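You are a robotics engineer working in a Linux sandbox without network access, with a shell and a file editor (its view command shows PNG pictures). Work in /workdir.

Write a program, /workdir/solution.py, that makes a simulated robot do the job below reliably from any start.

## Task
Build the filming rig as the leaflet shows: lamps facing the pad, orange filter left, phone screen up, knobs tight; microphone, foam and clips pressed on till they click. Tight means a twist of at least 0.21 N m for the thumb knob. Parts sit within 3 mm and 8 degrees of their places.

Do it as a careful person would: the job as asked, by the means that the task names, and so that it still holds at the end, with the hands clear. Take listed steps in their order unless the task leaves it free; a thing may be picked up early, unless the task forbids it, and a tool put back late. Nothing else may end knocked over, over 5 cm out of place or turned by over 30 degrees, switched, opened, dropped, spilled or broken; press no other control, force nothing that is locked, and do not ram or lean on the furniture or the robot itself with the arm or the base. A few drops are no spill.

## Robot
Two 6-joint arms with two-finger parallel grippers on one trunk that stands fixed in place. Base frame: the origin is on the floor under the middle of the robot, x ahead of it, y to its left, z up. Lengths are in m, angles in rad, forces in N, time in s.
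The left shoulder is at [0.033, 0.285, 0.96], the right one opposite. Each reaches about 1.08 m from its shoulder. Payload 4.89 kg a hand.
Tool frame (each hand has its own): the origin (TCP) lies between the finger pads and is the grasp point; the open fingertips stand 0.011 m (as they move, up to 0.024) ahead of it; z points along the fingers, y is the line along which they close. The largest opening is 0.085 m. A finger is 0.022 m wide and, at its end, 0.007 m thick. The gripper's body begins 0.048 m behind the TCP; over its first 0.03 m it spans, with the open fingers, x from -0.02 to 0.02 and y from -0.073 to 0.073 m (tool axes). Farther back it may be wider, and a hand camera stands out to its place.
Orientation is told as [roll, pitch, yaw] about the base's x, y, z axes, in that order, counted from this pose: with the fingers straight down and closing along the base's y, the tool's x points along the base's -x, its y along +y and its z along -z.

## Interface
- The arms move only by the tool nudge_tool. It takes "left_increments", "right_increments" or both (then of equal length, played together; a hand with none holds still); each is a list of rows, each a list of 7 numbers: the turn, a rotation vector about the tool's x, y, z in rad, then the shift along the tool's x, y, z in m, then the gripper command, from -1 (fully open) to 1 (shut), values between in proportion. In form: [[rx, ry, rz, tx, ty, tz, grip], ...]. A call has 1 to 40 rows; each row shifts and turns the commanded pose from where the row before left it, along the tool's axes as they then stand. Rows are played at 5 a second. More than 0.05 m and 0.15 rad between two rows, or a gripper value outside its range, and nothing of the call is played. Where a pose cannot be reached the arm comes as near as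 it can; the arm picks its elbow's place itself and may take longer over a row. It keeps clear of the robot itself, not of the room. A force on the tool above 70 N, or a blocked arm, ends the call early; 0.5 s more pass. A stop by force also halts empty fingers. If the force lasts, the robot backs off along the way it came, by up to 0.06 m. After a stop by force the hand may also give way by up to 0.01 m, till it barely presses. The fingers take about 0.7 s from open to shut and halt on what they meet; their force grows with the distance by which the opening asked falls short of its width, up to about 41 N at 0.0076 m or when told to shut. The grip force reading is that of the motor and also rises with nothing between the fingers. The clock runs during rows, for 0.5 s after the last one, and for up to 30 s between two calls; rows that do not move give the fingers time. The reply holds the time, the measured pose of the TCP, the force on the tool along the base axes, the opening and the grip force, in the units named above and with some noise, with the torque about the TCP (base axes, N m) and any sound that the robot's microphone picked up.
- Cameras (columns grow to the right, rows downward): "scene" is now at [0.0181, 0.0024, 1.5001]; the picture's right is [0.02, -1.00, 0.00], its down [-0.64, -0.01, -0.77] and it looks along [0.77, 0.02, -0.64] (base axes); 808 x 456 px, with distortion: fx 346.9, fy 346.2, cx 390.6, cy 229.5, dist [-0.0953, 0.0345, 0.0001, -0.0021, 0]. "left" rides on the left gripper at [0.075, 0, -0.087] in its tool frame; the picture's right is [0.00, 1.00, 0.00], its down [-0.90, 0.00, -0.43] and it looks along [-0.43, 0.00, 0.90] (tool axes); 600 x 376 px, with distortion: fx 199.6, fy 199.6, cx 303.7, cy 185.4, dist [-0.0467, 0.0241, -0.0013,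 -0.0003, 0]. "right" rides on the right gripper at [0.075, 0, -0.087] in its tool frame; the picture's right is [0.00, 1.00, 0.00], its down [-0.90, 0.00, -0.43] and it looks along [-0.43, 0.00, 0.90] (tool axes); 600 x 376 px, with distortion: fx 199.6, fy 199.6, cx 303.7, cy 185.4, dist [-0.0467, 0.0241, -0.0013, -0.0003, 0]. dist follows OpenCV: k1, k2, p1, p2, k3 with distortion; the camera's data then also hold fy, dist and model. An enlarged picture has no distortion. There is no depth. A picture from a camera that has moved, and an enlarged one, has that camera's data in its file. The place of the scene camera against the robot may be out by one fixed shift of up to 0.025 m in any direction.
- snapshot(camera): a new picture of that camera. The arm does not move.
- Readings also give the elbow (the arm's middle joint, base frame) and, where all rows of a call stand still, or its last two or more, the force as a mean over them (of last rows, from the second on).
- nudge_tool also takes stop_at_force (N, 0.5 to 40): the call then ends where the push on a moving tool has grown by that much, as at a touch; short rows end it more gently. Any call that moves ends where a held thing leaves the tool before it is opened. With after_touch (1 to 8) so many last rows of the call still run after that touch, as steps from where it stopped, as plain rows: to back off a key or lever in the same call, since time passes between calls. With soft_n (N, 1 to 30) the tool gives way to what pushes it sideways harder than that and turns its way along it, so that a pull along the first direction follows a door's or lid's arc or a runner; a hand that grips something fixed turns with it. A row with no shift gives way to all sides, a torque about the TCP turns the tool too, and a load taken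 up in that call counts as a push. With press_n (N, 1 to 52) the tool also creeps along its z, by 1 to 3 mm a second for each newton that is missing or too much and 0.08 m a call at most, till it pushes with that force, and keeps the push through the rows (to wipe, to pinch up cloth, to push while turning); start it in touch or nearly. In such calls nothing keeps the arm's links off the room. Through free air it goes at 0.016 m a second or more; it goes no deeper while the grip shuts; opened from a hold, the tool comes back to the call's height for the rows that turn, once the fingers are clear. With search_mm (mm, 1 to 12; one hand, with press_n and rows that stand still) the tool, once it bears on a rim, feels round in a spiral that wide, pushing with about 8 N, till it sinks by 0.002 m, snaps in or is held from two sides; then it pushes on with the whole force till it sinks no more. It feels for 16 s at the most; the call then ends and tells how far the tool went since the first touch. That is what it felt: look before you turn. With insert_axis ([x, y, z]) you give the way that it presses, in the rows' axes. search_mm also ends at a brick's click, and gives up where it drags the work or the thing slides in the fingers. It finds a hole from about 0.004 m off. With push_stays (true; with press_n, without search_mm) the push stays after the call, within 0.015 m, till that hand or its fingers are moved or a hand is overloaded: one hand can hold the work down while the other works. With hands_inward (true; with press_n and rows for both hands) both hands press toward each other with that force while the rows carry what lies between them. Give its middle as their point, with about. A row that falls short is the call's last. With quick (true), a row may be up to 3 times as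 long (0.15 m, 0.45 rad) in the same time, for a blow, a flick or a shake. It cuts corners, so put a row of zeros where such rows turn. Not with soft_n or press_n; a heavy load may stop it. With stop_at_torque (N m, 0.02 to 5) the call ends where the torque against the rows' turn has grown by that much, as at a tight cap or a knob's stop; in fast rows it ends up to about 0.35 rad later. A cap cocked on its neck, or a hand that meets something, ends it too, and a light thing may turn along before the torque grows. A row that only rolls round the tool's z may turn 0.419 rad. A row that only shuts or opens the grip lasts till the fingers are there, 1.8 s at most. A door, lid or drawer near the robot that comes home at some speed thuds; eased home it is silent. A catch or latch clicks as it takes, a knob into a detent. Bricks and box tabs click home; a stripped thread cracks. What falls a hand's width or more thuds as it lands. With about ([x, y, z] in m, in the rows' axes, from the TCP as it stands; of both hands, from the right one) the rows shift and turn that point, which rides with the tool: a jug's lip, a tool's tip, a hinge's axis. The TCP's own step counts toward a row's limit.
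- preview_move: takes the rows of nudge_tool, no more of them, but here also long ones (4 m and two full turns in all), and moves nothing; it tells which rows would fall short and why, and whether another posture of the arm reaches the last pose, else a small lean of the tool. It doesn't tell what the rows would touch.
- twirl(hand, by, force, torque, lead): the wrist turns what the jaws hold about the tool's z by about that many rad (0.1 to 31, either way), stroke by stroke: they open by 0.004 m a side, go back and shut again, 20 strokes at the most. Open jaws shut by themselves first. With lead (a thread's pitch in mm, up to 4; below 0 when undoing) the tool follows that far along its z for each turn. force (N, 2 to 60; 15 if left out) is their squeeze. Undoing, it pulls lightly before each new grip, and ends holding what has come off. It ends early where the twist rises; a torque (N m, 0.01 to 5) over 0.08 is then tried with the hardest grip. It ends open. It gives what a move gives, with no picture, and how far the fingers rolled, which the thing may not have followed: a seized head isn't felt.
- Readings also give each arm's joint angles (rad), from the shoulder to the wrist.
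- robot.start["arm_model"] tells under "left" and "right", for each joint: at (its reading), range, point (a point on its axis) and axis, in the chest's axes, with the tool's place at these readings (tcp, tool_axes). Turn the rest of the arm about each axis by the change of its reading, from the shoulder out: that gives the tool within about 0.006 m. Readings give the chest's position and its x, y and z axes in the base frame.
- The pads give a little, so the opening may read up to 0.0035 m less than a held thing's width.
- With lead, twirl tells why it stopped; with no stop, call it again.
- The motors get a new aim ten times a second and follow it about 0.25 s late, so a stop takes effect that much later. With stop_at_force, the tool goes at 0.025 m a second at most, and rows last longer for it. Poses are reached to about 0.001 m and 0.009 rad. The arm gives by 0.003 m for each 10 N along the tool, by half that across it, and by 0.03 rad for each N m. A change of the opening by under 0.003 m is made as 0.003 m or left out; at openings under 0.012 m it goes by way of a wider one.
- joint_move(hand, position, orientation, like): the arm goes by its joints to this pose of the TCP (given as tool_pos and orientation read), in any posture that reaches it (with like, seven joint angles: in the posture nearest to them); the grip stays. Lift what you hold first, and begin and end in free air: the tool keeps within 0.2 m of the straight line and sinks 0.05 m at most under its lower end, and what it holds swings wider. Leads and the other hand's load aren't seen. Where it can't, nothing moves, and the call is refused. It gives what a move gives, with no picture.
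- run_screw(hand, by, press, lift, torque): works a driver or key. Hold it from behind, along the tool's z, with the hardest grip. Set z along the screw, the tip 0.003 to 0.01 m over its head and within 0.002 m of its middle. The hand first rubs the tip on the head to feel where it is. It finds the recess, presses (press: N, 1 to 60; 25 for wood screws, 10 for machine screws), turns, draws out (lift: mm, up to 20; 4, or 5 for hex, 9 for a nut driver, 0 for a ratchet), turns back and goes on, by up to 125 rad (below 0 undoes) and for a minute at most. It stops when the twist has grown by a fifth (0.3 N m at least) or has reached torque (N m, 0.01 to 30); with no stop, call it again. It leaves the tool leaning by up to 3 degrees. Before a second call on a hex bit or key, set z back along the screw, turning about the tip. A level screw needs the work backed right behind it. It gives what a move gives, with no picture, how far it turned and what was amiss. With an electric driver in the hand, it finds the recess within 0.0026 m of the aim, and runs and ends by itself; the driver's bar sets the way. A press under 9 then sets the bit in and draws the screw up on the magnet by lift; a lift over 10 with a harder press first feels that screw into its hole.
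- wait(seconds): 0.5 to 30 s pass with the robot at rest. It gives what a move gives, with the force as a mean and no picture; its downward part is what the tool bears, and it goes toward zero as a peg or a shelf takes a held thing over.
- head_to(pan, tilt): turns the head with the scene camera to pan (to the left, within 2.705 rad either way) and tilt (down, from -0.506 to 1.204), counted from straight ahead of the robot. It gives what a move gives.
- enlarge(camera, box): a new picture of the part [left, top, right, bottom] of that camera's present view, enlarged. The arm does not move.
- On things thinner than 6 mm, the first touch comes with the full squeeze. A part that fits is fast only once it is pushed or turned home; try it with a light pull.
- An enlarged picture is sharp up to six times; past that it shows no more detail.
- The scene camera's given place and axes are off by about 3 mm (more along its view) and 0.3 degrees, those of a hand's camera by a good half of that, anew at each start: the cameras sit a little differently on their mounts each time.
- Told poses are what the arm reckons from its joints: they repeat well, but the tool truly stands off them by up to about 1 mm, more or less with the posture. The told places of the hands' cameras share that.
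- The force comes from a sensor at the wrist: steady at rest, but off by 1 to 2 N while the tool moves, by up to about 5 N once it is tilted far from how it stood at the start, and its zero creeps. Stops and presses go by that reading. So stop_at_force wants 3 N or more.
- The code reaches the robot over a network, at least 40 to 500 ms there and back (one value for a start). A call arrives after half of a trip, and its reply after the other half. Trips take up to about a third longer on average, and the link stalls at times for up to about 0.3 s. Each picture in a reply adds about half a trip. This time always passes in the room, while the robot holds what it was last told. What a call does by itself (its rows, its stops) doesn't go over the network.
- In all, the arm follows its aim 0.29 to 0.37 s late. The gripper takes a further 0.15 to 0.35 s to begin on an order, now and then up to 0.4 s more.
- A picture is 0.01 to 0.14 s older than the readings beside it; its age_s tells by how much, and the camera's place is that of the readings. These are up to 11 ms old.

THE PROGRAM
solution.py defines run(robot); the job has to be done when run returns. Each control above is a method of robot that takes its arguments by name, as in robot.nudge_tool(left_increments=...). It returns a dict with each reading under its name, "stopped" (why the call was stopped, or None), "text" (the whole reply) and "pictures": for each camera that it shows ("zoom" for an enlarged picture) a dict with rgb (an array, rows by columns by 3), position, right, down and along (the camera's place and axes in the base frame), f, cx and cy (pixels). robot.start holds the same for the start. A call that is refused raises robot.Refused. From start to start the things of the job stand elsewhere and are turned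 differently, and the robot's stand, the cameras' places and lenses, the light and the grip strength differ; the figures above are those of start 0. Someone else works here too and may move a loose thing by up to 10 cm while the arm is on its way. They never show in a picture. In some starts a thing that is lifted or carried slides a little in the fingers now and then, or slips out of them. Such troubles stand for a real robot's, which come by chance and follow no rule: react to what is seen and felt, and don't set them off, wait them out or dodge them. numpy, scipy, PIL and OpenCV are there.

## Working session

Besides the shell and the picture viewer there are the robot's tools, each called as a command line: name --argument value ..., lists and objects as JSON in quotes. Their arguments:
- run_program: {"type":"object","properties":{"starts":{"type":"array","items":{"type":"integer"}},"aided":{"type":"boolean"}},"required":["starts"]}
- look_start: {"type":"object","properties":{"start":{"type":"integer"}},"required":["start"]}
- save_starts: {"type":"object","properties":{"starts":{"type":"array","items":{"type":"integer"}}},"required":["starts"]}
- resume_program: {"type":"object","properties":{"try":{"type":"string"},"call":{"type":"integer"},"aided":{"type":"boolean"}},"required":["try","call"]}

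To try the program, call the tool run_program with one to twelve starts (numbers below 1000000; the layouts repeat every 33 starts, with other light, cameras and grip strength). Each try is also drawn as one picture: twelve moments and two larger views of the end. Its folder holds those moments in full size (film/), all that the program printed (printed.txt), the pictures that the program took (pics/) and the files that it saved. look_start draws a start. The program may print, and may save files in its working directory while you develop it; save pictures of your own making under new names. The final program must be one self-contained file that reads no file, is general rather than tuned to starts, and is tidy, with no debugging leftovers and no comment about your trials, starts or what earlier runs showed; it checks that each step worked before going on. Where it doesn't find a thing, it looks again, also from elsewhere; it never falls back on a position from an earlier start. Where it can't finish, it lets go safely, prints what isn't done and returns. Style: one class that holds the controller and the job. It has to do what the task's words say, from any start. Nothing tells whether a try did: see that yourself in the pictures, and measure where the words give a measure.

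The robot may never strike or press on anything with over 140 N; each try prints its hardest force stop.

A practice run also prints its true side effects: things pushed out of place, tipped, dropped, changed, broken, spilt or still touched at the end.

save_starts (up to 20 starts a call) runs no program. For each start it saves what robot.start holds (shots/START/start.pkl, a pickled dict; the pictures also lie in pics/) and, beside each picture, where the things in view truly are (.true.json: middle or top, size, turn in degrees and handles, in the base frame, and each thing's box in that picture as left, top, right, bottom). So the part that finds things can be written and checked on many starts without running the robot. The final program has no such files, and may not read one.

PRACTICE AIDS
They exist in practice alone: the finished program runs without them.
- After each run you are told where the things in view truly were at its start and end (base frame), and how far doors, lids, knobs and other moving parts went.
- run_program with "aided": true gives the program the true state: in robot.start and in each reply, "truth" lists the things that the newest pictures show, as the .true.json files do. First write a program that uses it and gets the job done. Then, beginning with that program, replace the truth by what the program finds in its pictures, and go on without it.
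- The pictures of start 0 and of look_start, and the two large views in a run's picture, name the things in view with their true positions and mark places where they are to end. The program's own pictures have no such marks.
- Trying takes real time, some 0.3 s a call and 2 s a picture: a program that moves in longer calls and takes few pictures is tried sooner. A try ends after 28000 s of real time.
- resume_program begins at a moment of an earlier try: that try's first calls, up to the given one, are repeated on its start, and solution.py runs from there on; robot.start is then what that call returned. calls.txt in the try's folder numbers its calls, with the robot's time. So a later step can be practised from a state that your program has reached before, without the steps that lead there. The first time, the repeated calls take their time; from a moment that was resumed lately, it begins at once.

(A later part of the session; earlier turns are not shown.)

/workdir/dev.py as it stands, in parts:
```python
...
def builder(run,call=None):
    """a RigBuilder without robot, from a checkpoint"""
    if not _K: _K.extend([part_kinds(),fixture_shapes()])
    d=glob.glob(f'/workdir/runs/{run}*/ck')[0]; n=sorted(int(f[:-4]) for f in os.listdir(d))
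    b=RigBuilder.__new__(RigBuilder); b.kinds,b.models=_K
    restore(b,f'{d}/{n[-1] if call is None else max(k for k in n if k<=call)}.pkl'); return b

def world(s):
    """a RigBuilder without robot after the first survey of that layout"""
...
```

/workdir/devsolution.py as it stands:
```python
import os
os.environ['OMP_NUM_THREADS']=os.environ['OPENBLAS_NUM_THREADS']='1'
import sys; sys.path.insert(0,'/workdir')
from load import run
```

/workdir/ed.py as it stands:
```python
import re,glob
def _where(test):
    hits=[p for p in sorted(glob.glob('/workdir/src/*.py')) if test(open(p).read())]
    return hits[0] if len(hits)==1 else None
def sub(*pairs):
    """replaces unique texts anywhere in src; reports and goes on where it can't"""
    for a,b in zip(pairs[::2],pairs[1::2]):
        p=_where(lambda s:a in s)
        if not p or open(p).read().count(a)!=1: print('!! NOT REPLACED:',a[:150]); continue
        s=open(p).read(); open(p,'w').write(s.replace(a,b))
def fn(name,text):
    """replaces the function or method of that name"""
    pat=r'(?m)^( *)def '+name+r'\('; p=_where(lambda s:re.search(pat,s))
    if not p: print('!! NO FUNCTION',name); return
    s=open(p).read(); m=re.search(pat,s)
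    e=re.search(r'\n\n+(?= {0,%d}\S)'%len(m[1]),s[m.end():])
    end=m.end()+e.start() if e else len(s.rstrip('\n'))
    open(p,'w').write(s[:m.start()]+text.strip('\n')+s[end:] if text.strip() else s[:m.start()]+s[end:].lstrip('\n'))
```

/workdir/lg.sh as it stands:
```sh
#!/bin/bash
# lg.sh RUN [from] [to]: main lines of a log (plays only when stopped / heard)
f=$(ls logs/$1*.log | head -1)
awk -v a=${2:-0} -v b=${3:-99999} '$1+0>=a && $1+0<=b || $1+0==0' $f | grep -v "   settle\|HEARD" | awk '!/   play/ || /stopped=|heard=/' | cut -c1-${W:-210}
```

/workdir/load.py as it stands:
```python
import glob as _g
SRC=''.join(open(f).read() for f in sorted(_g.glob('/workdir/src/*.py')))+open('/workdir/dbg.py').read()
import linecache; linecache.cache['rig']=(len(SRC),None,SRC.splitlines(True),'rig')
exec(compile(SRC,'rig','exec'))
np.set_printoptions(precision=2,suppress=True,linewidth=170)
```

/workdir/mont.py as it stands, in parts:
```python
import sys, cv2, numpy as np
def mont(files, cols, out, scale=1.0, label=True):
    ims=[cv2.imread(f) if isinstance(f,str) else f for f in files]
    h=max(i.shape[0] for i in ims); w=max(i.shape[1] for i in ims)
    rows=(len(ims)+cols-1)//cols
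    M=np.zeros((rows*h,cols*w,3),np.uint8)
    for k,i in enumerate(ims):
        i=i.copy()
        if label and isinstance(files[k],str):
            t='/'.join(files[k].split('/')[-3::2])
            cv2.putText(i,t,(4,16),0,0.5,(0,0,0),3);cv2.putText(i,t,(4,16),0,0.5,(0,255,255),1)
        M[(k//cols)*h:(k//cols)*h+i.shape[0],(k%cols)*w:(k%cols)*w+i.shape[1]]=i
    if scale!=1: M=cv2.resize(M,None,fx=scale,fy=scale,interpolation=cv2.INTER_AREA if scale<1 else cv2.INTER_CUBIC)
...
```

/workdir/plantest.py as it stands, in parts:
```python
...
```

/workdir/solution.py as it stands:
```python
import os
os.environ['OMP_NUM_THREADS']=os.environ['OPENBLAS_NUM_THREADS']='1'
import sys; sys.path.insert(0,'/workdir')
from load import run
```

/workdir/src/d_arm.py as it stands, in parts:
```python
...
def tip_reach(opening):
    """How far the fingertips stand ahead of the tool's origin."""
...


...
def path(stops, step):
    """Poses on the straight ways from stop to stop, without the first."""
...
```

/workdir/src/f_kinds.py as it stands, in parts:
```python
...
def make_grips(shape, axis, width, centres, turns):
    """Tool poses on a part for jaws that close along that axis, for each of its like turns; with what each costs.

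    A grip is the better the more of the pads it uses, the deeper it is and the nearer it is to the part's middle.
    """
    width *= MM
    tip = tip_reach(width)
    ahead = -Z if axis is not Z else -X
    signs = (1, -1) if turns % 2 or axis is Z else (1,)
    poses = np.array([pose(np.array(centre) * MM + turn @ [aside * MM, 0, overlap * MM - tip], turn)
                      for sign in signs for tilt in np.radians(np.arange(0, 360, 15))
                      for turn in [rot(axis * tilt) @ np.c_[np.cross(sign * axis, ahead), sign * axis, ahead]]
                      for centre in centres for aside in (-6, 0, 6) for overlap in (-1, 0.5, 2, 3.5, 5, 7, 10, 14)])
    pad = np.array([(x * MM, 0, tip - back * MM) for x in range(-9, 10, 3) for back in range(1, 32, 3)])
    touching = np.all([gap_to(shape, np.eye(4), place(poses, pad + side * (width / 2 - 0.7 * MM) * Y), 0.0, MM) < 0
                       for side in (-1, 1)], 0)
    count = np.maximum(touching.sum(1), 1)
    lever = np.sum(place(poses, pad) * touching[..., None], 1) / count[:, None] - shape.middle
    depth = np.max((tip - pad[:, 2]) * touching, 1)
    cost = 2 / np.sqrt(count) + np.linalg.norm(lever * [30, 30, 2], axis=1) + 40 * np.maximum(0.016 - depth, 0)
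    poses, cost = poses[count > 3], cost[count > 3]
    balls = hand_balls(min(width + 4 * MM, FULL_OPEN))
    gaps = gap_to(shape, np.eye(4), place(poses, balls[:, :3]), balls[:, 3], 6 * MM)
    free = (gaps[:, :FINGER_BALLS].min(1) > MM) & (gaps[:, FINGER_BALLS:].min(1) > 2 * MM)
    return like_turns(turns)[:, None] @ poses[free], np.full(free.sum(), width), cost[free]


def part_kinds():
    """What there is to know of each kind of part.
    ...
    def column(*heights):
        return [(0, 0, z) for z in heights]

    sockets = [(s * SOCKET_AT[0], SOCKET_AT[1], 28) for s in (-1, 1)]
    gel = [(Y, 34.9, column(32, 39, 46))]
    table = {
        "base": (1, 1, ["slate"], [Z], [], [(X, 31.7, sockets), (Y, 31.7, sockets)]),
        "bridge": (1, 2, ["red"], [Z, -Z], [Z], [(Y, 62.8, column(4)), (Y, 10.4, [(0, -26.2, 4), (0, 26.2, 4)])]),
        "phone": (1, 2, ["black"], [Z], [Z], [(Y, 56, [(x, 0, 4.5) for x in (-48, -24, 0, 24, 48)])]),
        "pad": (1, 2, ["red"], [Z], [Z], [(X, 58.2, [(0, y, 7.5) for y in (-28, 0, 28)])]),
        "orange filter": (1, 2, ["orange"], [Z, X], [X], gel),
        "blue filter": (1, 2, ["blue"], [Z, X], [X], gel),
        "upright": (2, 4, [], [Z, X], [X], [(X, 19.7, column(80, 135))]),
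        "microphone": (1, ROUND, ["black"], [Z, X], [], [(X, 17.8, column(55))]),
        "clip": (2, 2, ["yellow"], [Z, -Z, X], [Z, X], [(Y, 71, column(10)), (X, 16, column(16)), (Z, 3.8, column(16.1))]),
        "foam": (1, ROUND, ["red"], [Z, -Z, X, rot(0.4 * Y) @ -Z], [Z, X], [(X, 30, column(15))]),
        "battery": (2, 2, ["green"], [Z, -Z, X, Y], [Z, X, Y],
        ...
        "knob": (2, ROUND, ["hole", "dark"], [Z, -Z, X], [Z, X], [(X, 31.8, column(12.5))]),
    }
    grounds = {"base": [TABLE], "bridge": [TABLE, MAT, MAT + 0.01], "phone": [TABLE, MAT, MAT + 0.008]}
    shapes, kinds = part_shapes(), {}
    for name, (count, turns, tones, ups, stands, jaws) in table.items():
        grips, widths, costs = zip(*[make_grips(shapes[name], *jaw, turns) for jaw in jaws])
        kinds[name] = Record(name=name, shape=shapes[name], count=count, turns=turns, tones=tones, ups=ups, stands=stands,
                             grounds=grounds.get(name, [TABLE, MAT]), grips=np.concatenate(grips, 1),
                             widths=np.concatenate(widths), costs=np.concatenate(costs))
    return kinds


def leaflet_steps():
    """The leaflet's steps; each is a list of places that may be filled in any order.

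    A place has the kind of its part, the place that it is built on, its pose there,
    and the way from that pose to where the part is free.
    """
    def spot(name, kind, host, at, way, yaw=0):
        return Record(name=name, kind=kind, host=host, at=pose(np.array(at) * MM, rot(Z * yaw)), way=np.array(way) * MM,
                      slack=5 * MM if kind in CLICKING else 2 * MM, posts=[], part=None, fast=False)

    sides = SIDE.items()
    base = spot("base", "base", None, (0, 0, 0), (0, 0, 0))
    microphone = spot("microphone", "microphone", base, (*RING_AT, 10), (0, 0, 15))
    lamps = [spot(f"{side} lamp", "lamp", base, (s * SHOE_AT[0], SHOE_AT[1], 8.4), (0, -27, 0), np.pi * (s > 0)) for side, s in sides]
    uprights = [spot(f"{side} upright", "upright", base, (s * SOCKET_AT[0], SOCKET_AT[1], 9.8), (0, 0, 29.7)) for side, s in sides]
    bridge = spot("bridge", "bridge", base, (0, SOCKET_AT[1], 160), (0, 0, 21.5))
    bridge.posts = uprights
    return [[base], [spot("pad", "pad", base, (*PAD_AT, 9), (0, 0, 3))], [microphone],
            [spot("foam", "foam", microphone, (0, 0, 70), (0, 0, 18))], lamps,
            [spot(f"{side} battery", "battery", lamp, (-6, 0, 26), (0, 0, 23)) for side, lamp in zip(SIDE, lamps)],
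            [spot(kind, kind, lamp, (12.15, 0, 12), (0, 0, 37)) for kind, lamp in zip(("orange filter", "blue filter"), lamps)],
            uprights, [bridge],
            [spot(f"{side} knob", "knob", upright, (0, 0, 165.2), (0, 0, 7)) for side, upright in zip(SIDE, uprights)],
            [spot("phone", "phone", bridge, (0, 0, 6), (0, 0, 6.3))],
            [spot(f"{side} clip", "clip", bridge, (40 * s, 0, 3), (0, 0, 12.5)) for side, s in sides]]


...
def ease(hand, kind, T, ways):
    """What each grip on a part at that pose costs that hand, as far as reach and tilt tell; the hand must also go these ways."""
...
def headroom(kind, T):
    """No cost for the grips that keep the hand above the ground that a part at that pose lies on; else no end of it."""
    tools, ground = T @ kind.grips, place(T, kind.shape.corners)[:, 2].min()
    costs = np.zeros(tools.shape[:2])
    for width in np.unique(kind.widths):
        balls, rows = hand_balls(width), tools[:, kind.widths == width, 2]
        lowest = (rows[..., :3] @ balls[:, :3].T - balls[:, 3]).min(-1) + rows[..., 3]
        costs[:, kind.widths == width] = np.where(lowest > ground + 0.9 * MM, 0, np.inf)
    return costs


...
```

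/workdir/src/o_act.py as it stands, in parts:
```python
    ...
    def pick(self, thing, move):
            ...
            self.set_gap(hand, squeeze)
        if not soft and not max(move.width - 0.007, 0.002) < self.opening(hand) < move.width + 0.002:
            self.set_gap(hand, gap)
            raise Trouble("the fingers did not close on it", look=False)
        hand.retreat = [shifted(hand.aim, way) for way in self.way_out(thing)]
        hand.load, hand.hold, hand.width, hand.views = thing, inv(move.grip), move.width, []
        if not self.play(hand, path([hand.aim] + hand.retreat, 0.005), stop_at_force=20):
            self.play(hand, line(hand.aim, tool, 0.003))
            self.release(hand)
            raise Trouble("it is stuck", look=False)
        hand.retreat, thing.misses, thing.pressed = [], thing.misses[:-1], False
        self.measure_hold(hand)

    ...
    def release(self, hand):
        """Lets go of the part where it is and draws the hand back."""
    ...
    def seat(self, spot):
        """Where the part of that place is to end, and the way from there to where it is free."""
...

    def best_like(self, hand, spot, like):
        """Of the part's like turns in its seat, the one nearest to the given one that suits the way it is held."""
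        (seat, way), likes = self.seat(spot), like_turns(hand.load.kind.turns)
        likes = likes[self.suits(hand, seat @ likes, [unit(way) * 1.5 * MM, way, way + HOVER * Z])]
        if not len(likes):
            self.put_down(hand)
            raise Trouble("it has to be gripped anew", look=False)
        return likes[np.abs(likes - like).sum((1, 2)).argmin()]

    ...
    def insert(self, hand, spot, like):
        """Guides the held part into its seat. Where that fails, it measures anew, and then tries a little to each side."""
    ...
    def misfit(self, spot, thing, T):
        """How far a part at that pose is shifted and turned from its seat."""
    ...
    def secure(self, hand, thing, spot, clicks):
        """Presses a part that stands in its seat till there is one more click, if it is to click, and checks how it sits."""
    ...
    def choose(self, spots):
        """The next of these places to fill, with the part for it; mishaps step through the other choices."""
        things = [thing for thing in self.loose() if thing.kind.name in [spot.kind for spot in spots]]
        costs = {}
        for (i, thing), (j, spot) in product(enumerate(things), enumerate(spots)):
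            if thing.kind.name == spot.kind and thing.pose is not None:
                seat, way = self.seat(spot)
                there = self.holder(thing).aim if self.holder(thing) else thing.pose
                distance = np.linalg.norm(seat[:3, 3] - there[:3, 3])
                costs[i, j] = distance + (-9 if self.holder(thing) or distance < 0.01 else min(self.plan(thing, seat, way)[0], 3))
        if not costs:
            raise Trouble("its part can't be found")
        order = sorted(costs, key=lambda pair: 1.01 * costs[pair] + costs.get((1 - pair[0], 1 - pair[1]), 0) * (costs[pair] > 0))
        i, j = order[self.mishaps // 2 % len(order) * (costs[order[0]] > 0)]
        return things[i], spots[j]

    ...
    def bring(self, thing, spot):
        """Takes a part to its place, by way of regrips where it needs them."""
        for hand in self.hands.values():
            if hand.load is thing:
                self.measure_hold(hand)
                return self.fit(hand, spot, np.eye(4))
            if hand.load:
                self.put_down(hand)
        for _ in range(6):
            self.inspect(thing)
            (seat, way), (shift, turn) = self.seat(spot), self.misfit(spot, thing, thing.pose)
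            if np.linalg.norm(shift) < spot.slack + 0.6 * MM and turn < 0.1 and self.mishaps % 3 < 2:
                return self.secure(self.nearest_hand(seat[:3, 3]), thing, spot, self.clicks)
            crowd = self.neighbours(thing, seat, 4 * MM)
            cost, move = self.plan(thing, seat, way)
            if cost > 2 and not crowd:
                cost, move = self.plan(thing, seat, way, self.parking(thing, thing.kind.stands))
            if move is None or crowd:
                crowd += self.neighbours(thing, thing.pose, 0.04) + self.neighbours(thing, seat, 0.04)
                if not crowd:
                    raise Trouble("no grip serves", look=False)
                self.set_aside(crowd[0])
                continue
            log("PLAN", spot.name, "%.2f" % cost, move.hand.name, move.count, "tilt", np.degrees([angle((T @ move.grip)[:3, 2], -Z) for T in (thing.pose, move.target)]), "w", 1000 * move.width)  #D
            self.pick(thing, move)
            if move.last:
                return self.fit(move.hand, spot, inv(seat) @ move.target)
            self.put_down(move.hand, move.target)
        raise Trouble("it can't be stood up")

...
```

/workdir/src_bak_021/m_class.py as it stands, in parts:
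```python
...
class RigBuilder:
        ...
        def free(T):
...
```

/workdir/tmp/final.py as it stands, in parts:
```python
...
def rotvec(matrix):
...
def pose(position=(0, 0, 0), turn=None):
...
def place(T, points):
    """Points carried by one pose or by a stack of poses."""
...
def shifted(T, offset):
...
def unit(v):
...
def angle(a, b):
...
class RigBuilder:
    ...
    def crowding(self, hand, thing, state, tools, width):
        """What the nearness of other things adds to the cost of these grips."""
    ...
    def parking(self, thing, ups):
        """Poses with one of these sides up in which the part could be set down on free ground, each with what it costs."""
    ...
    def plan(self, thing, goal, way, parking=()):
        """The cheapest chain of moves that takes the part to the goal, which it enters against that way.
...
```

```bash
cd /workdir; export OMP_NUM_THREADS=1; (python plantest.py 0 1 2 3 4 7 10 11 & python plantest.py 13 15 19 21 23 26 29; wait) 2>&1 | cut -c1-330
```

```text
13 14s lam R5/0 bat R14/14 bat L30/29 upr L15/14 bri L15/15 kno R14/14 kno R14/14 cli R6/0
0 17s mic R14/14 foa R14/14 bat R59/29 upr R15/14 upr L14/14 bri L14/15 kno R14/14 kno L14/14 pho R29/30 cli R14/15 cli L37/45>L44/45
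15 8s upr L14/15 upr R15/14 bri FAIL kno L14/15 kno L14/14 pho R14/15 cli R14/15
1 14s pad L15/14 mic R15/14 foa R15/14 bat L0/0>L59/29 upr R14/14 upr L15/14 bri L24/30 kno L7/14 kno R14/14 pho R29/30 cli R29/30 cli L14/15
19 9s mic R15/14 lam L44/45 bat R59/29 upr R15/15 kno L14/14 kno L14/14 pho L28/30 cli L14/15 cli R29/30
2 8s foa R36/44 upr R15/14 bri L14/15 kno R9/14 kno L14/14 pho R14/15 cli L7/0 cli L18/15
21 17s pad L2/0 bat R0/0>R59/29 upr L14/14 kno L14/14 kno R14/14 cli L6/0
3 13s foa R14/14 bat L29/59>L0/0 upr L14/14 bri L3/0 kno L14/14 kno R15/14 pho R3/0 cli R6/0
23 11s mic R15/15 foa L45/45 lam L14/15 lam L59/30 bat L14/14 blu R15/15 upr L15/15 upr R14/14 kno L14/14 kno L15/15 pho R14/15 cli L5/0
4 12s mic R15/14 foa L35/44 lam L29/59 upr R15/14 kno L14/14 kno L14/14 pho R29/30
7 8s lam L44/45 lam L45/44 bat L29/59 bat R60/30 upr R15/15 kno R14/14 kno R14/15
26 16s mic R45/45 foa R45/45 bat L29/59>L0/0 bat L44/45>L0/0 blu L29/29 upr L14/15 upr R30/30 bri L0/0>L29/30 kno L14/14 kno L30/29 pho R0/0>L29/30 cli L15/15 cli L29/30
10 10s mic R14/14 foa L36/44 lam L44/45 blu R15/14 upr R14/14 kno L14/14 kno L14/14
29 11s mic R14/14 foa R22/45>R45/44 lam L14/15 bat L15/15 blu R15/15 upr L14/15 upr R15/14 kno R7/14 kno L15/14 cli L2/0 cli L7/0
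11 12s mic R14/14 foa R14/14 lam L45/45 bat L45/45>R14/14 upr R14/14 bri L12/0 kno L14/14 kno L14/14
```

```bash
cd /workdir; export OMP_NUM_THREADS=1; W=170 ./lg.sh 022_start11 809 900 | grep -v "RESULT\|recheck\|   play" | head -14; cat > tmp/t.py <<'E'
import sys; sys.path.insert(0,'/workdir')
from dev import *
b=builder('022_start11',880); b.opening=lambda h:h.gap
t=[t for t in b.things if t.kind.name=='phone'][0]; t.misses=[]
print((1000*(inv(b.base.pose)@t.pose)[:3,3]).round(), np.degrees(rotvec((inv(b.base.pose)@t.pose)[:3,:3])).round())
k=t.kind; st=Record(pose=t.pose,ways=[0*Z,LIFT*Z],margin=3.5*MM)
for h in b.hands.values():
    c=ease(h.name,k,t.pose,st.ways)+headroom(k,t.pose); ok=np.isfinite(c); tools=(t.pose@k.grips)[ok]
    cr=b.crowding(h,t,st,tools,k.widths[0]); print(h.name,ok.sum(),np.isfinite(cr).sum(), sorted(set(np.degrees(angle(tools[np.isfinite(cr)][:,:3,2],-Z)).round())))
sp=b.steps[10][0]; seat,way=b.seat(sp)
for park in ((),b.parking(t,k.stands)):
    c,m=b.plan(t,seat,way,park); print(c,m and (m.hand.name,m.count,np.degrees(angle((t.pose@m.grip)[:3,2],-Z))))
E
python tmp/t.py
```

```text
   0     0 ==== checkpoint base real 8 cpu 5
 809  2064 TROUBLE it slipped out of the fingers
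 809  2064 ==== checkpoint phone real 1156 cpu 121
 840  2128 rig [0.63 0.68] d [-0.4  0.1 -2.8] r [ 0.4  0.4 -0.6]
 844  2168 base 0.66 d [ 0.5 -1.5 -0. ] r [0.  0.  0.5] at [759.  41. 762.] up [ 0.01 -0.01  1.  ] low 741.2
 850  2180   shares [0.26 0.45 0.38 0.  ] [ 0.26  0.45  0.38 -1.  ]
 850  2180 stock phone at [764.  21. 773.] up [-0.1  -0.05 -0.99] low 761.2 
 854  2214 inspect phone support 0.82 of [0.61 0.37 0.74 0.82 0.78] [0.38 0.   0.54 0.61 0.57] d [-0.5  1.3 -7.4] r [5.9 6.3 1.5] at [763.  22. 766.] up [-0.    0.06 -1. 
 854  2214 TROUBLE no grip serves
 854  2214 ==== checkpoint phone real 1270 cpu 183
 858  2224 inspect phone support 0.85 of [0.85 0.48] [0.58 0.  ] d [0.8 0.4 0. ] r [-0.6  0.1  0.1] at [764.  22. 766.] up [-0.    0.05 -1.  ] low 759.7
 858  2224 TROUBLE no grip serves
 858  2224 ==== checkpoint phone real 1275 cpu 185
 890  2293 rig [0.67 0.67] d [ 0.5  0.9 -2.1] r [ 0.4  0.4 -0.5]
[  2. -19.  28.] [  -3. -180.   -5.]
left 229 0 []
right 215 0 []
inf None
inf None
```

```bash
cd /workdir/runs/022_start11; python /workdir/mont.py /workdir/tmp/m.png 3 0.8 ov/0854_inspect0.jpg ov/0854_inspect1.jpg ov/0805_hold0.jpg
```

```text
(no output)
```

View /workdir/tmp/m.png

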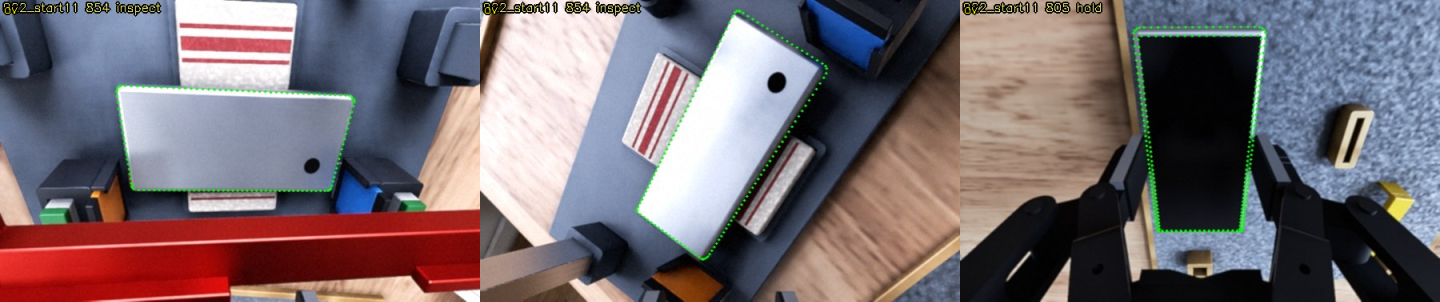

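```bash
cd /workdir && cat > tmp/e.py <<'E'
import sys; sys.path.insert(0,'/workdir')
from ed import *
sub('''    A place has the kind of its part, the place that it is built on, its pose there,
    and the way from that pose to where the part is free.
    """
    def spot(name, kind, host, at, way, yaw=0):
''','''    A place has the kind of its part, the place that it is built on, its pose there, and the way from that pose
    to where the part is free. A flat part is held to its full depth, so it has to be let go a little above its seat.
    """
    def spot(name, kind, host, at, way, yaw=0, drop=0):
''','''                      slack=5 * MM if kind in CLICKING else 2 * MM, posts''','''                      drop=drop * MM * Z, slack=(5 if kind in CLICKING else 2 + 0.6 * drop) * MM, posts''',
'(*PAD_AT, 9), (0, 0, 3))','(*PAD_AT, 9), (0, 0, 3), drop=1.5)','(0, 0, 6), (0, 0, 6.3))','(0, 0, 6), (0, 0, 6.3), drop=3.5)',
'[(x, 0, 4.5) for x in (-48, -24, 0, 24, 48)]','[(x, 0, 4) for x in (-48, -24, 0, 24, 48)]',
'[unit(way) * 1.5 * MM, way, way + HOVER * Z]','[unit(way) * 1.5 * MM + spot.drop, way, way + HOVER * Z]',
'''        self.release(hand)
        self.secure(hand, thing, spot, clicks)''','''        self.release(hand)
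        thing.pose = shifted(thing.pose, -0.6 * spot.drop)
        self.secure(hand, thing, spot, clicks)''',
'''                seat, way = self.seat(spot)
                there =''','''                seat, way = self.goal(spot)
                there =''','''            (seat, way), (shift, turn) = self.seat(spot), self.misfit(spot, thing, thing.pose)
            if np.linalg.norm(shift) < spot.slack + 0.6 * MM''','''            (seat, way), (shift, turn) = self.goal(spot), self.misfit(spot, thing, thing.pose)
            if np.linalg.norm(shift) < (5.6 if spot.kind in CLICKING else 2.6) * MM''',
'''    def best_like(self''','''    def goal(self, spot):
        """Where the part of that place is let go, and the way from there to where it is free."""
        seat, way = self.seat(spot)
        return shifted(seat, spot.drop), way - spot.drop

    def best_like(self''')
E
python tmp/e.py; cat > tmp/t.py <<'E'
import sys; sys.path.insert(0,'/workdir')
from dev import *
for s in (0,7,26):
  b=world(s); txt=[]
  for step in b.steps[1:]:
    while any(sp.part is None for sp in step):
        t,sp=b.choose([sp for sp in step if sp.part is None]); goal,way=b.goal(sp)
        for k in range(4):
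            c,m=b.plan(t,goal,way)
            if c>2: c,m=b.plan(t,goal,way,b.parking(t,t.kind.stands))
            tip=place(m.grip,tip_reach(m.width)*Z)*1000
            txt.append('%s w%.0f tip%s'%(sp.kind[:4],1000*m.width,tip.round(1))); t.pose=m.target
            if m.last: break
        t.pose=b.seat(sp)[0]; t.host=sp.host.part; sp.part=t; sp.fast=True
  print(s,re.sub(' +',' ','; '.join(txt)))
E
OMP_NUM_THREADS=1 python tmp/t.py
```

```text
0 pad w58 tip[0. 0. 4.]; micr w18 tip[ 1.2 -3.4 41.5]; foam w30 tip[0. 8.4 6.9]; lamp w40 tip[ 3. 0. 11.]; lamp w40 tip[ 3. 0. 11.]; batt w11 tip[ 0. 0. 27.]; batt w27 tip[ 4.9 -0. 28.6]; blue w35 tip[ 6. 0. 38.5]; oran w35 tip[ 6. 0. 38.5]; upri w20 tip[ 3.6 -0. 121.5]; upri w20 tip[ 3.6 -0. 121.5]; brid w63 tip[0.1 0. 3.5]; knob w32 tip[-2.6 7.1 7.3]; knob w32 tip[0. 7.6 7.3]; phon w56 tip[5.4 0. 6.6]; clip w71 tip[ 7.1 -0. 6.7]; clip w71 tip[-0.7 0. 9.3]; clip w71 tip[-0.7 0. 10.7]
7 pad w58 tip[0. 0. 4.]; micr w18 tip[ 0. -6. 41.]; foam w30 tip[ 0. -6. 5.]; lamp w40 tip[ 4.8 0. 25.7]; lamp w32 tip[ 0.2 -8.3 21.9]; batt w11 tip[-0. -6. 35.4]; batt w27 tip[ 4.9 -0. 28.6]; oran w35 tip[ 6. 0. 38.5]; blue w35 tip[ 6. 0. 38.5]; upri w20 tip[ 3.6 -0. 121.5]; upri w20 tip[ 0. 0. 121.]; brid w10 tip[ 0. -26.2 2. ]; knob w32 tip[-2.6 7.1 7.3]; knob w32 tip[7.5 1.3 7.3]; phon w56 tip[0. 0. 2.]; clip w71 tip[0. 0. 3.]; clip w71 tip[0. 0. 3.]
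26 pad w58 tip[0. 0. 4.]; micr w18 tip[ 4.5 -5.4 47.9]; foam w30 tip[-0.7 -0.1 5.8]; lamp w40 tip[ 3. 0. 11.]; lamp w40 tip[ 3. 0. 11.]; batt w27 tip[ 1.3 0. 12.8]; batt w11 tip[ 0. 0. 27.]; batt w27 tip[ 3.9 0. 14.4]; batt w11 tip[ 0. 0. 27.]; oran w35 tip[ 6. 0. 38.5]; blue w35 tip[ 0.5 0. 39.9]; upri w20 tip[ 3.6 -0. 121.5]; upri w20 tip[-0.2 0. 68.3]; brid w63 tip[-6. 0. 2.]; brid w63 tip[-5.4 0. 6.6]; knob w32 tip[0. 7.6 7.3]; knob w32 tip[5.6 6.7 9.4]; phon w56 tip[-3.5 0. 8.9]; clip w71 tip[-0.9 0. 6.6]; clip w71 tip[-6.9 0. 10. ]
```

```bash
cd /workdir && cat > tmp/e.py <<'E'
import sys; sys.path.insert(0,'/workdir')
from ed import *
sub('''for x in range(-9, 10, 3) for back in range(1, 32, 3)])''','''for x in range(-9, 10, 3) for back in np.arange(0.5, 30, 1.5)])''',
'''    depth = np.max((tip - pad[:, 2]) * touching, 1)
    cost = 2 / np.sqrt(count) + np.linalg.norm(lever * [30, 30, 2], axis=1) + 40 * np.maximum(0.016 - depth, 0)
    poses, cost = poses[count > 3], cost[count > 3]
''','''    depth = np.sort(((tip - pad[:, 2]) * touching).reshape(len(poses), 7, -1).max(2))[:, 3:].mean(1)
    cost = 2.8 / np.sqrt(count) + np.linalg.norm(lever * [30, 30, 2], axis=1) + 3 * np.exp(-depth / (6 * MM))
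    poses, cost = poses[count > 5], cost[count > 5]
''','costs=np.concatenate(costs))','costs=np.concatenate(costs) - min(map(np.min, costs)))',
'tools, ground = T @ kind.grips, place(T, kind.shape.corners)[:, 2].min()','tools, ground = T @ kind.grips, min(place(T, kind.shape.corners)[:, 2].min(), MAT)')
E
python tmp/e.py; time OMP_NUM_THREADS=1 python tmp/t.py
```

```text
0 pad w58 tip[0. 0. 2.5]; micr w18 tip[ 1.2 -3.4 41.5]; foam w30 tip[0. 8.4 6.9]; lamp w40 tip[ 3. 0. 11.]; lamp w40 tip[ 3. 0. 11.]; batt w11 tip[ 0. 0. 25.]; batt w27 tip[ 4.2 -0. 27.3]; blue w35 tip[-8.7 0. 42.9]; oran w35 tip[ 8.7 -0. 42.9]; upri w20 tip[ 3.6 -0. 121.5]; upri w20 tip[ 3.6 -0. 121.5]; brid w63 tip[ 0. 0. -6.]; knob w32 tip[ 2.1 -5.6 2.5]; knob w32 tip[-0. -6. 2.5]; phon w56 tip[6.9 0. 4. ]; clip w71 tip[ 7.1 -0. 6.7]; clip w71 tip[-0.7 0. 9.3]; clip w71 tip[-4.2 0. 5.3]
7 pad w58 tip[0. 0. 2.5]; micr w18 tip[ 0. -6. 41.]; foam w30 tip[0. 8.4 6.9]; lamp w40 tip[ 4.8 0. 25.7]; lamp w32 tip[ 0.2 -12.2 20.9]; batt w11 tip[-0. -6. 35.4]; batt w27 tip[ 4.2 -0. 27.3]; oran w35 tip[ 8.7 -0. 42.9]; blue w35 tip[-8.7 0. 42.9]; upri w20 tip[ 3.6 -0. 121.5]; upri w20 tip[ 0. 0. 121.]; brid w10 tip[ 0. -26.2 2. ]; knob w32 tip[-0. -6. 2.5]; knob w32 tip[-2.9 7.9 4.4]; phon w56 tip[ 0. 0. -1.]; clip w71 tip[0. 0. 5.]; clip w71 tip[0. 0. 5.]
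26 pad w58 tip[0. 0. 2.5]; micr w18 tip[ 6.4 -7.6 45.1]; foam w30 tip[-2.4 -1.4 3.7]; lamp w40 tip[ 3. 0. 11.]; lamp w40 tip[ 3. 0. 11.]; batt w27 tip[ 1.3 0. 12.8]; batt w11 tip[ 0. 0. 25.]; batt w27 tip[ 2.8 0. 13.3]; batt w11 tip[ 0. 0. 25.]; oran w35 tip[ 8.7 -0. 42.9]; blue w35 tip[-8.7 0. 42.9]; upri w20 tip[ 3.6 -0. 121.5]; upri w20 tip[-0.2 0. 68.3]; brid w63 tip[-6. 0. 2.]; brid w10 tip[-0.1 26.2 3.5]; knob w32 tip[0. 8.4 4.4]; knob w32 tip[ 8.8 -5.1 6.8]; phon w56 tip[-5.7 0. 6.8]; clip w71 tip[-0.9 0. 6.6]; clip w71 tip[-7.7 0. 8.7]
real	0m54.543s
user	0m52.822s
sys	0m1.689s
```

```bash
cd /workdir && cat > tmp/e.py <<'E'
import sys; sys.path.insert(0,'/workdir')
from ed import *
sub('''    depth = np.sort(((tip - pad[:, 2]) * touching).reshape(len(poses), 7, -1).max(2))[:, 3:].mean(1)
    cost = 2.8 / np.sqrt(count) + np.linalg.norm(lever * [30, 30, 2], axis=1) + 3 * np.exp(-depth / (6 * MM))
''','''    columns = ((tip - pad[:, 2]) * touching).reshape(len(poses), 7, -1).max(2)
    depth = columns.sum(1) / np.maximum(np.count_nonzero(columns, 1), 1)
    cost = (2.8 / np.sqrt(count) + 3 * np.exp(-depth / (6 * MM)) + np.linalg.norm(lever * [30, 30, 2], axis=1)
            + 25 * np.abs(touching @ pad[:, 0]) / count)
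''',"the deeper it is and the nearer it is to the part's middle.","the deeper it is and the nearer it is to their and the part's middle.")
E
python tmp/e.py; time OMP_NUM_THREADS=1 python -c "
from dev import *
t=time.time(); k=part_kinds(); print(time.time()-t,{n:v.grips.shape[:2] for n,v in k.items()})"; OMP_NUM_THREADS=1 python tmp/t.py | cut -c1-520; cp devsolution.py solution.py
```

```text
6.908304691314697 {'base': (1, 1978), 'bridge': (2, 982), 'phone': (2, 2363), 'pad': (2, 1398), 'orange filter': (2, 1529), 'blue filter': (2, 1529), 'upright': (4, 802), 'microphone': (18, 536), 'clip': (2, 1670), 'foam': (18, 576), 'battery': (2, 3413), 'lamp': (1, 3816), 'knob': (18, 576)}
0 pad w58 tip[0. 0. 2.5]; micr w18 tip[ 1.2 -3.4 41.5]; foam w30 tip[0. 8.4 6.9]; lamp w40 tip[ 3. 0. 11.]; lamp w40 tip[ 3. 0. 11.]; batt w11 tip[ 0. 0. 25.]; batt w27 tip[ 4.2 -0. 27.3]; blue w35 tip[ 0. 0. 39.]; oran w35 tip[ 0. 0. 39.]; upri w20 tip[ 3.6 -0. 121.5]; upri w20 tip[ 3.6 -0. 121.5]; brid w63 tip[ 0. 0. -6.]; knob w32 tip[0. 0. 2.5]; knob w32 tip[0. 0. 2.5]; phon w56 tip[6.9 0. 4. ]; clip w71 tip[ 7.1 -0. 6.7]; clip w71 tip[-0.7 0. 9.3]; clip w71 tip[-4.2 0. 5.3]
7 pad w58 tip[0. 0. 2.5]; micr w18 tip[ 0. 0. 41.]; foam w30 tip[0. 0. 5.]; lamp w40 tip[ 4.8 0. 25.7]; lamp w32 tip[ 0.2 -4.1 26.1]; batt w11 tip[-0. -6. 35.4]; batt w27 tip[ 5.7 -0. 29.9]; oran w35 tip[ 0. 0. 39.]; blue w35 tip[ 0. 0. 39.]; upri w20 tip[ 3.6 -0. 121.5]; upri w20 tip[ 0. 0. 121.]; brid w10 tip[ 0. -26.2 2. ]; knob w32 tip[0. 0. 2.5]; knob w32 tip[-0.6 1.7 5.7]; phon w56 tip[ 0. 0. -1.]; clip w71 tip[0. 0. 5.]; clip w71 tip[0. 0. 5.]
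26 pad w58 tip[0. 0. 2.5]; micr w18 tip[ 6.4 -7.6 45.1]; foam w30 tip[-2.4 -1.4 3.7]; lamp w40 tip[ 3. 0. 11.]; lamp w40 tip[ 3. 0. 11.]; batt w27 tip[ 1.3 0. 12.8]; batt w11 tip[ 0. 0. 25.]; batt w27 tip[ 2.8 0. 13.3]; batt w11 tip[ 0. 0. 25.]; oran w35 tip[ 0. 0. 39.]; blue w35 tip[-8.7 0. 42.9]; upri w20 tip[ 3.6 -0. 121.5]; upri w20 tip[-0.2 0. 68.3]; brid w63 tip[-6. 0. 2.]; brid w63 tip[-5.4 0. 6.6]; knob w32 tip[0. 1.8 5.7]; knob w32 tip[ 6.6 -7.8 6.8]; phon w56 tip[-5.7 0. 6.8]; clip w71 tip[-1.3 0. 5.2]; c
real	0m7.374s
user	0m5.853s
sys	0m1.480s
```

run_program --starts '[11,26,29,3]'

```text
start 11: the program ran to its end; ended at 1915 s after 742 calls; force stops 0; side effects: none; picture: runs/024_start11/film.png
truly, at the start (base frame, m): rig base middle [0.758, 0.042, 0.76], turned 9.0 degrees; linen stage pad middle [0.87, 0.382, 0.754], turned -85.0 degrees; shoe lamp middle [0.62, 0.168, 0.756], turned 56.0 degrees; lamp battery middle [0.686, 0.196, 0.745], turned -162.0 degrees; orange lamp filter middle [0.748, 0.359, 0.774], turned -87.0 degrees; rig upright middle [0.907, 0.282, 0.834], turned -87.0 degrees; shoe lamp middle [0.69, -0.177, 0.772], turned 93.0 degrees; lamp battery middle [0.614, -0.395, 0.759], turned -29.0 degrees; blue lamp filter middle [0.745, -0.23, 0.774], turned -90.0 degrees; rig upright middle [0.9, -0.145, 0.834], turned -90.0 degrees; phone bridge middle [0.839, 0.464, 0.761], turned -10.0 degrees; phone middle [0.73, -0.335, 0.76], turned 0.0 degrees; microphone middle [0.89, -0.335, 0.792], turned -90.0 degrees; foam windshield middle [0.843, -0.373, 0.765], turned 172.0 degrees; thumb knob middle [0.771, 0.252, 0.757], turned -142.0 degrees; phone clip middle [0.857, 0.263, 0.753], turned -154.0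 degrees
truly, at the end (base frame, m): rig base middle [0.758, 0.042, 0.76], turned 9.0 degrees; linen stage pad middle [0.759, 0.033, 0.756], turned -171.0 degrees; shoe lamp middle [0.849, 0.006, 0.774], turned -171.0 degrees; lamp battery middle [0.855, 0.007, 0.794], turned 9.0 degrees; orange lamp filter middle [0.694, -0.018, 0.788], turned -171.0 degrees; rig upright middle [0.862, 0.089, 0.836], turned -83.0 degrees; shoe lamp middle [0.683, -0.02, 0.774], turned 9.0 degrees; lamp battery middle [0.677, -0.021, 0.794], turned 9.0 degrees; blue lamp filter middle [0.837, 0.005, 0.788], turned -171.0 degrees; rig upright middle [0.645, 0.054, 0.836], turned 8.0 degrees; phone bridge middle [0.754, 0.072, 0.906], turned -170.0 degrees; phone middle [0.753, 0.072, 0.912], turned 10.0 degrees; microphone middle [0.802, 0.114, 0.794], turned 126.0 degrees; foam windshield middle [0.802, 0.114, 0.837], turned 107.0 degrees; thumb knob middle [0.862, 0.089, 0.917], turned 134.0 degrees; phone clip middle [0.793, 0.079, 0.913], turned 10.0 degrees
The rig is built.

start 26: the program ran to its end; ended at 2895 s after 1072 calls; force stops 0; side effects: none; picture: runs/024_start26/film.png
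truly, at the start (base frame, m): rig base middle [0.911, 0.163, 0.76], turned -86.0 degrees; linen stage pad middle [0.968, 0.467, 0.754], turned -88.0 degrees; shoe lamp middle [0.753, 0.417, 0.772], turned 49.0 degrees; lamp battery middle [0.787, 0.29, 0.745], turned 5.0 degrees; orange lamp filter middle [0.845, 0.45, 0.774], turned -90.0 degrees; rig upright middle [1.0, 0.365, 0.834], turned -90.0 degrees; shoe lamp middle [0.782, -0.08, 0.772], turned -141.0 degrees; lamp battery middle [0.693, -0.173, 0.745], turned -5.0 degrees; blue lamp filter middle [0.845, -0.13, 0.774], turned -90.0 degrees; rig upright middle [1.0, -0.045, 0.834], turned -90.0 degrees; phone bridge middle [0.948, 0.578, 0.754], turned -34.0 degrees; phone middle [0.83, -0.235, 0.76], turned 0.0 degrees; microphone middle [0.99, -0.235, 0.792], turned -90.0 degrees; foam windshield middle [0.952, -0.324, 0.755], turned -11.0 degrees; thumb knob middle [0.865, 0.396, 0.757], turned 111.0 degrees; phone clip middle [0.951, 0.399, 0.757], turned -91.0 degrees
truly, at the end (base frame, m): rig base middle [0.911, 0.163, 0.76], turned -86.0 degrees; linen stage pad middle [0.901, 0.162, 0.756], turned -86.0 degrees; shoe lamp middle [0.855, 0.243, 0.774], turned -86.0 degrees; lamp battery middle [0.855, 0.249, 0.794], turned 94.0 degrees; orange lamp filter middle [0.856, 0.231, 0.788], turned 94.0 degrees; rig upright middle [0.932, 0.274, 0.836], turned -86.0 degrees; shoe lamp middle [0.866, 0.074, 0.774], turned 94.0 degrees; lamp battery middle [0.867, 0.068, 0.794], turned -86.0 degrees; blue lamp filter middle [0.865, 0.086, 0.788], turned -86.0 degrees; rig upright middle [0.948, 0.056, 0.836], turned -86.0 degrees; phone bridge middle [0.939, 0.164, 0.907], turned -85.0 degrees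; phone middle [0.939, 0.164, 0.913], turned -85.0 degrees; microphone middle [0.978, 0.113, 0.794], turned -22.0 degrees; foam windshield middle [0.978, 0.113, 0.837], turned 128.0 degrees; thumb knob middle [0.931, 0.274, 0.918], turned -106.0 degrees; phone clip middle [0.935, 0.204, 0.913], turned -85.0 degrees
The rig is built.

start 29: the program ran to its end; ended at 1531 s after 570 calls; force stops 0; side effects: none; picture: runs/024_start29/film.png
truly, at the start (base frame, m): rig base middle [0.777, 0.043, 0.76], turned 4.0 degrees; linen stage pad middle [0.867, 0.374, 0.754], turned -84.0 degrees; shoe lamp middle [0.668, 0.291, 0.772], turned -64.0 degrees; lamp battery middle [0.661, 0.391, 0.767], turned -175.0 degrees; orange lamp filter middle [0.746, 0.347, 0.774], turned -85.0 degrees; rig upright middle [0.907, 0.275, 0.834], turned -85.0 degrees; shoe lamp middle [0.661, -0.199, 0.772], turned -90.0 degrees; lamp battery middle [0.692, -0.28, 0.767], turned -130.0 degrees; blue lamp filter middle [0.751, -0.242, 0.774], turned -87.0 degrees; rig upright middle [0.901, -0.149, 0.834], turned -87.0 degrees; phone bridge middle [0.854, 0.457, 0.761], turned -15.0 degrees; phone middle [0.741, -0.348, 0.76], turned 3.0 degrees; microphone middle [0.901, -0.339, 0.792], turned -87.0 degrees; foam windshield middle [0.916, -0.454, 0.757], turned -128.0 degrees; thumb knob middle [0.738, 0.296, 0.757], turned 117.0 degrees; phone clip middle [0.798, 0.239, 0.757], turned 113.0 degrees
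truly, at the end (base frame, m): rig base middle [0.777, 0.043, 0.76], turned 4.0 degrees; linen stage pad middle [0.778, 0.034, 0.756], turned -176.0 degrees; shoe lamp middle [0.865, -0.001, 0.774], turned -177.0 degrees; lamp battery middle [0.871, -0.001, 0.794], turned 3.0 degrees; orange lamp filter middle [0.707, -0.013, 0.788], turned -173.0 degrees; rig upright middle [0.885, 0.08, 0.836], turned -87.0 degrees; shoe lamp middle [0.696, -0.014, 0.774], turned 7.0 degrees; lamp battery middle [0.69, -0.014, 0.794], turned -173.0 degrees; blue lamp filter middle [0.853, -0.001, 0.788], turned 3.0 degrees; rig upright middle [0.664, 0.068, 0.836], turned -86.0 degrees; phone bridge middle [0.717, 0.063, 0.794], turned -150.0 degrees; phone middle [0.741, -0.348, 0.76], turned 3.0 degrees; microphone middle [0.828, 0.111, 0.794], turned 86.0 degrees; foam windshield middle [0.828, 0.111, 0.837], turned 148.0 degrees; thumb knob middle [0.738, 0.296, 0.757], turned 117.0 degrees; phone clip middle [0.798, 0.239, 0.757], turned 113.0 degrees
Not done, as no grip serves: bridge, left knob, right knob, phone, left clip, right clip.

start 3: the program ran to its end; ended at 2229 s after 831 calls; force stops 0; side effects: none; picture: runs/024_start3/film.png
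truly, at the start (base frame, m): rig base middle [0.752, 0.018, 0.76], turned -12.0 degrees; linen stage pad middle [0.891, 0.298, 0.754], turned -87.0 degrees; shoe lamp middle [0.652, 0.191, 0.772], turned 136.0 degrees; lamp battery middle [0.614, 0.328, 0.745], turned -132.0 degrees; orange lamp filter middle [0.769, 0.279, 0.774], turned -89.0 degrees; rig upright middle [0.925, 0.197, 0.834], turned -89.0 degrees; shoe lamp middle [0.636, -0.18, 0.772], turned 136.0 degrees; lamp battery middle [0.668, -0.445, 0.759], turned 99.0 degrees; blue lamp filter middle [0.745, -0.28, 0.774], turned -90.0 degrees; rig upright middle [0.9, -0.195, 0.834], turned -90.0 degrees; phone bridge middle [0.764, 0.389, 0.761], turned -174.0 degrees; phone middle [0.73, -0.385, 0.76], turned 0.0 degrees; microphone middle [0.89, -0.385, 0.792], turned -90.0 degrees; foam windshield middle [0.895, -0.334, 0.765], turned 180.0 degrees; thumb knob middle [0.768, 0.165, 0.757], turned -10.0 degrees; phone clip middle [0.845, 0.2, 0.757], turned 1.0 degrees
truly, at the end (base frame, m): rig base middle [0.752, 0.018, 0.76], turned -12.0 degrees; linen stage pad middle [0.751, 0.008, 0.756], turned 168.0 degrees; shoe lamp middle [0.66, -0.014, 0.774], turned -12.0 degrees; lamp battery middle [0.654, -0.012, 0.794], turned 168.0 degrees; orange lamp filter middle [0.672, -0.016, 0.788], turned 168.0 degrees; rig upright middle [0.866, 0.026, 0.836], turned -103.0 degrees; shoe lamp middle [0.826, -0.048, 0.774], turned 167.0 degrees; lamp battery middle [0.832, -0.05, 0.794], turned 167.0 degrees; blue lamp filter middle [0.814, -0.046, 0.788], turned -13.0 degrees; rig upright middle [0.651, 0.07, 0.836], turned -103.0 degrees; phone bridge middle [0.758, 0.049, 0.906], turned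 168.0 degrees; phone middle [0.758, 0.049, 0.912], turned -12.0 degrees; microphone middle [0.819, 0.07, 0.794], turned -91.0 degrees; foam windshield middle [0.819, 0.07, 0.837], turned 12.0 degrees; thumb knob middle [0.651, 0.07, 0.917], turned -51.0 degrees; phone clip middle [0.798, 0.041, 0.913], turned -12.0 degrees
The rig is built.
```

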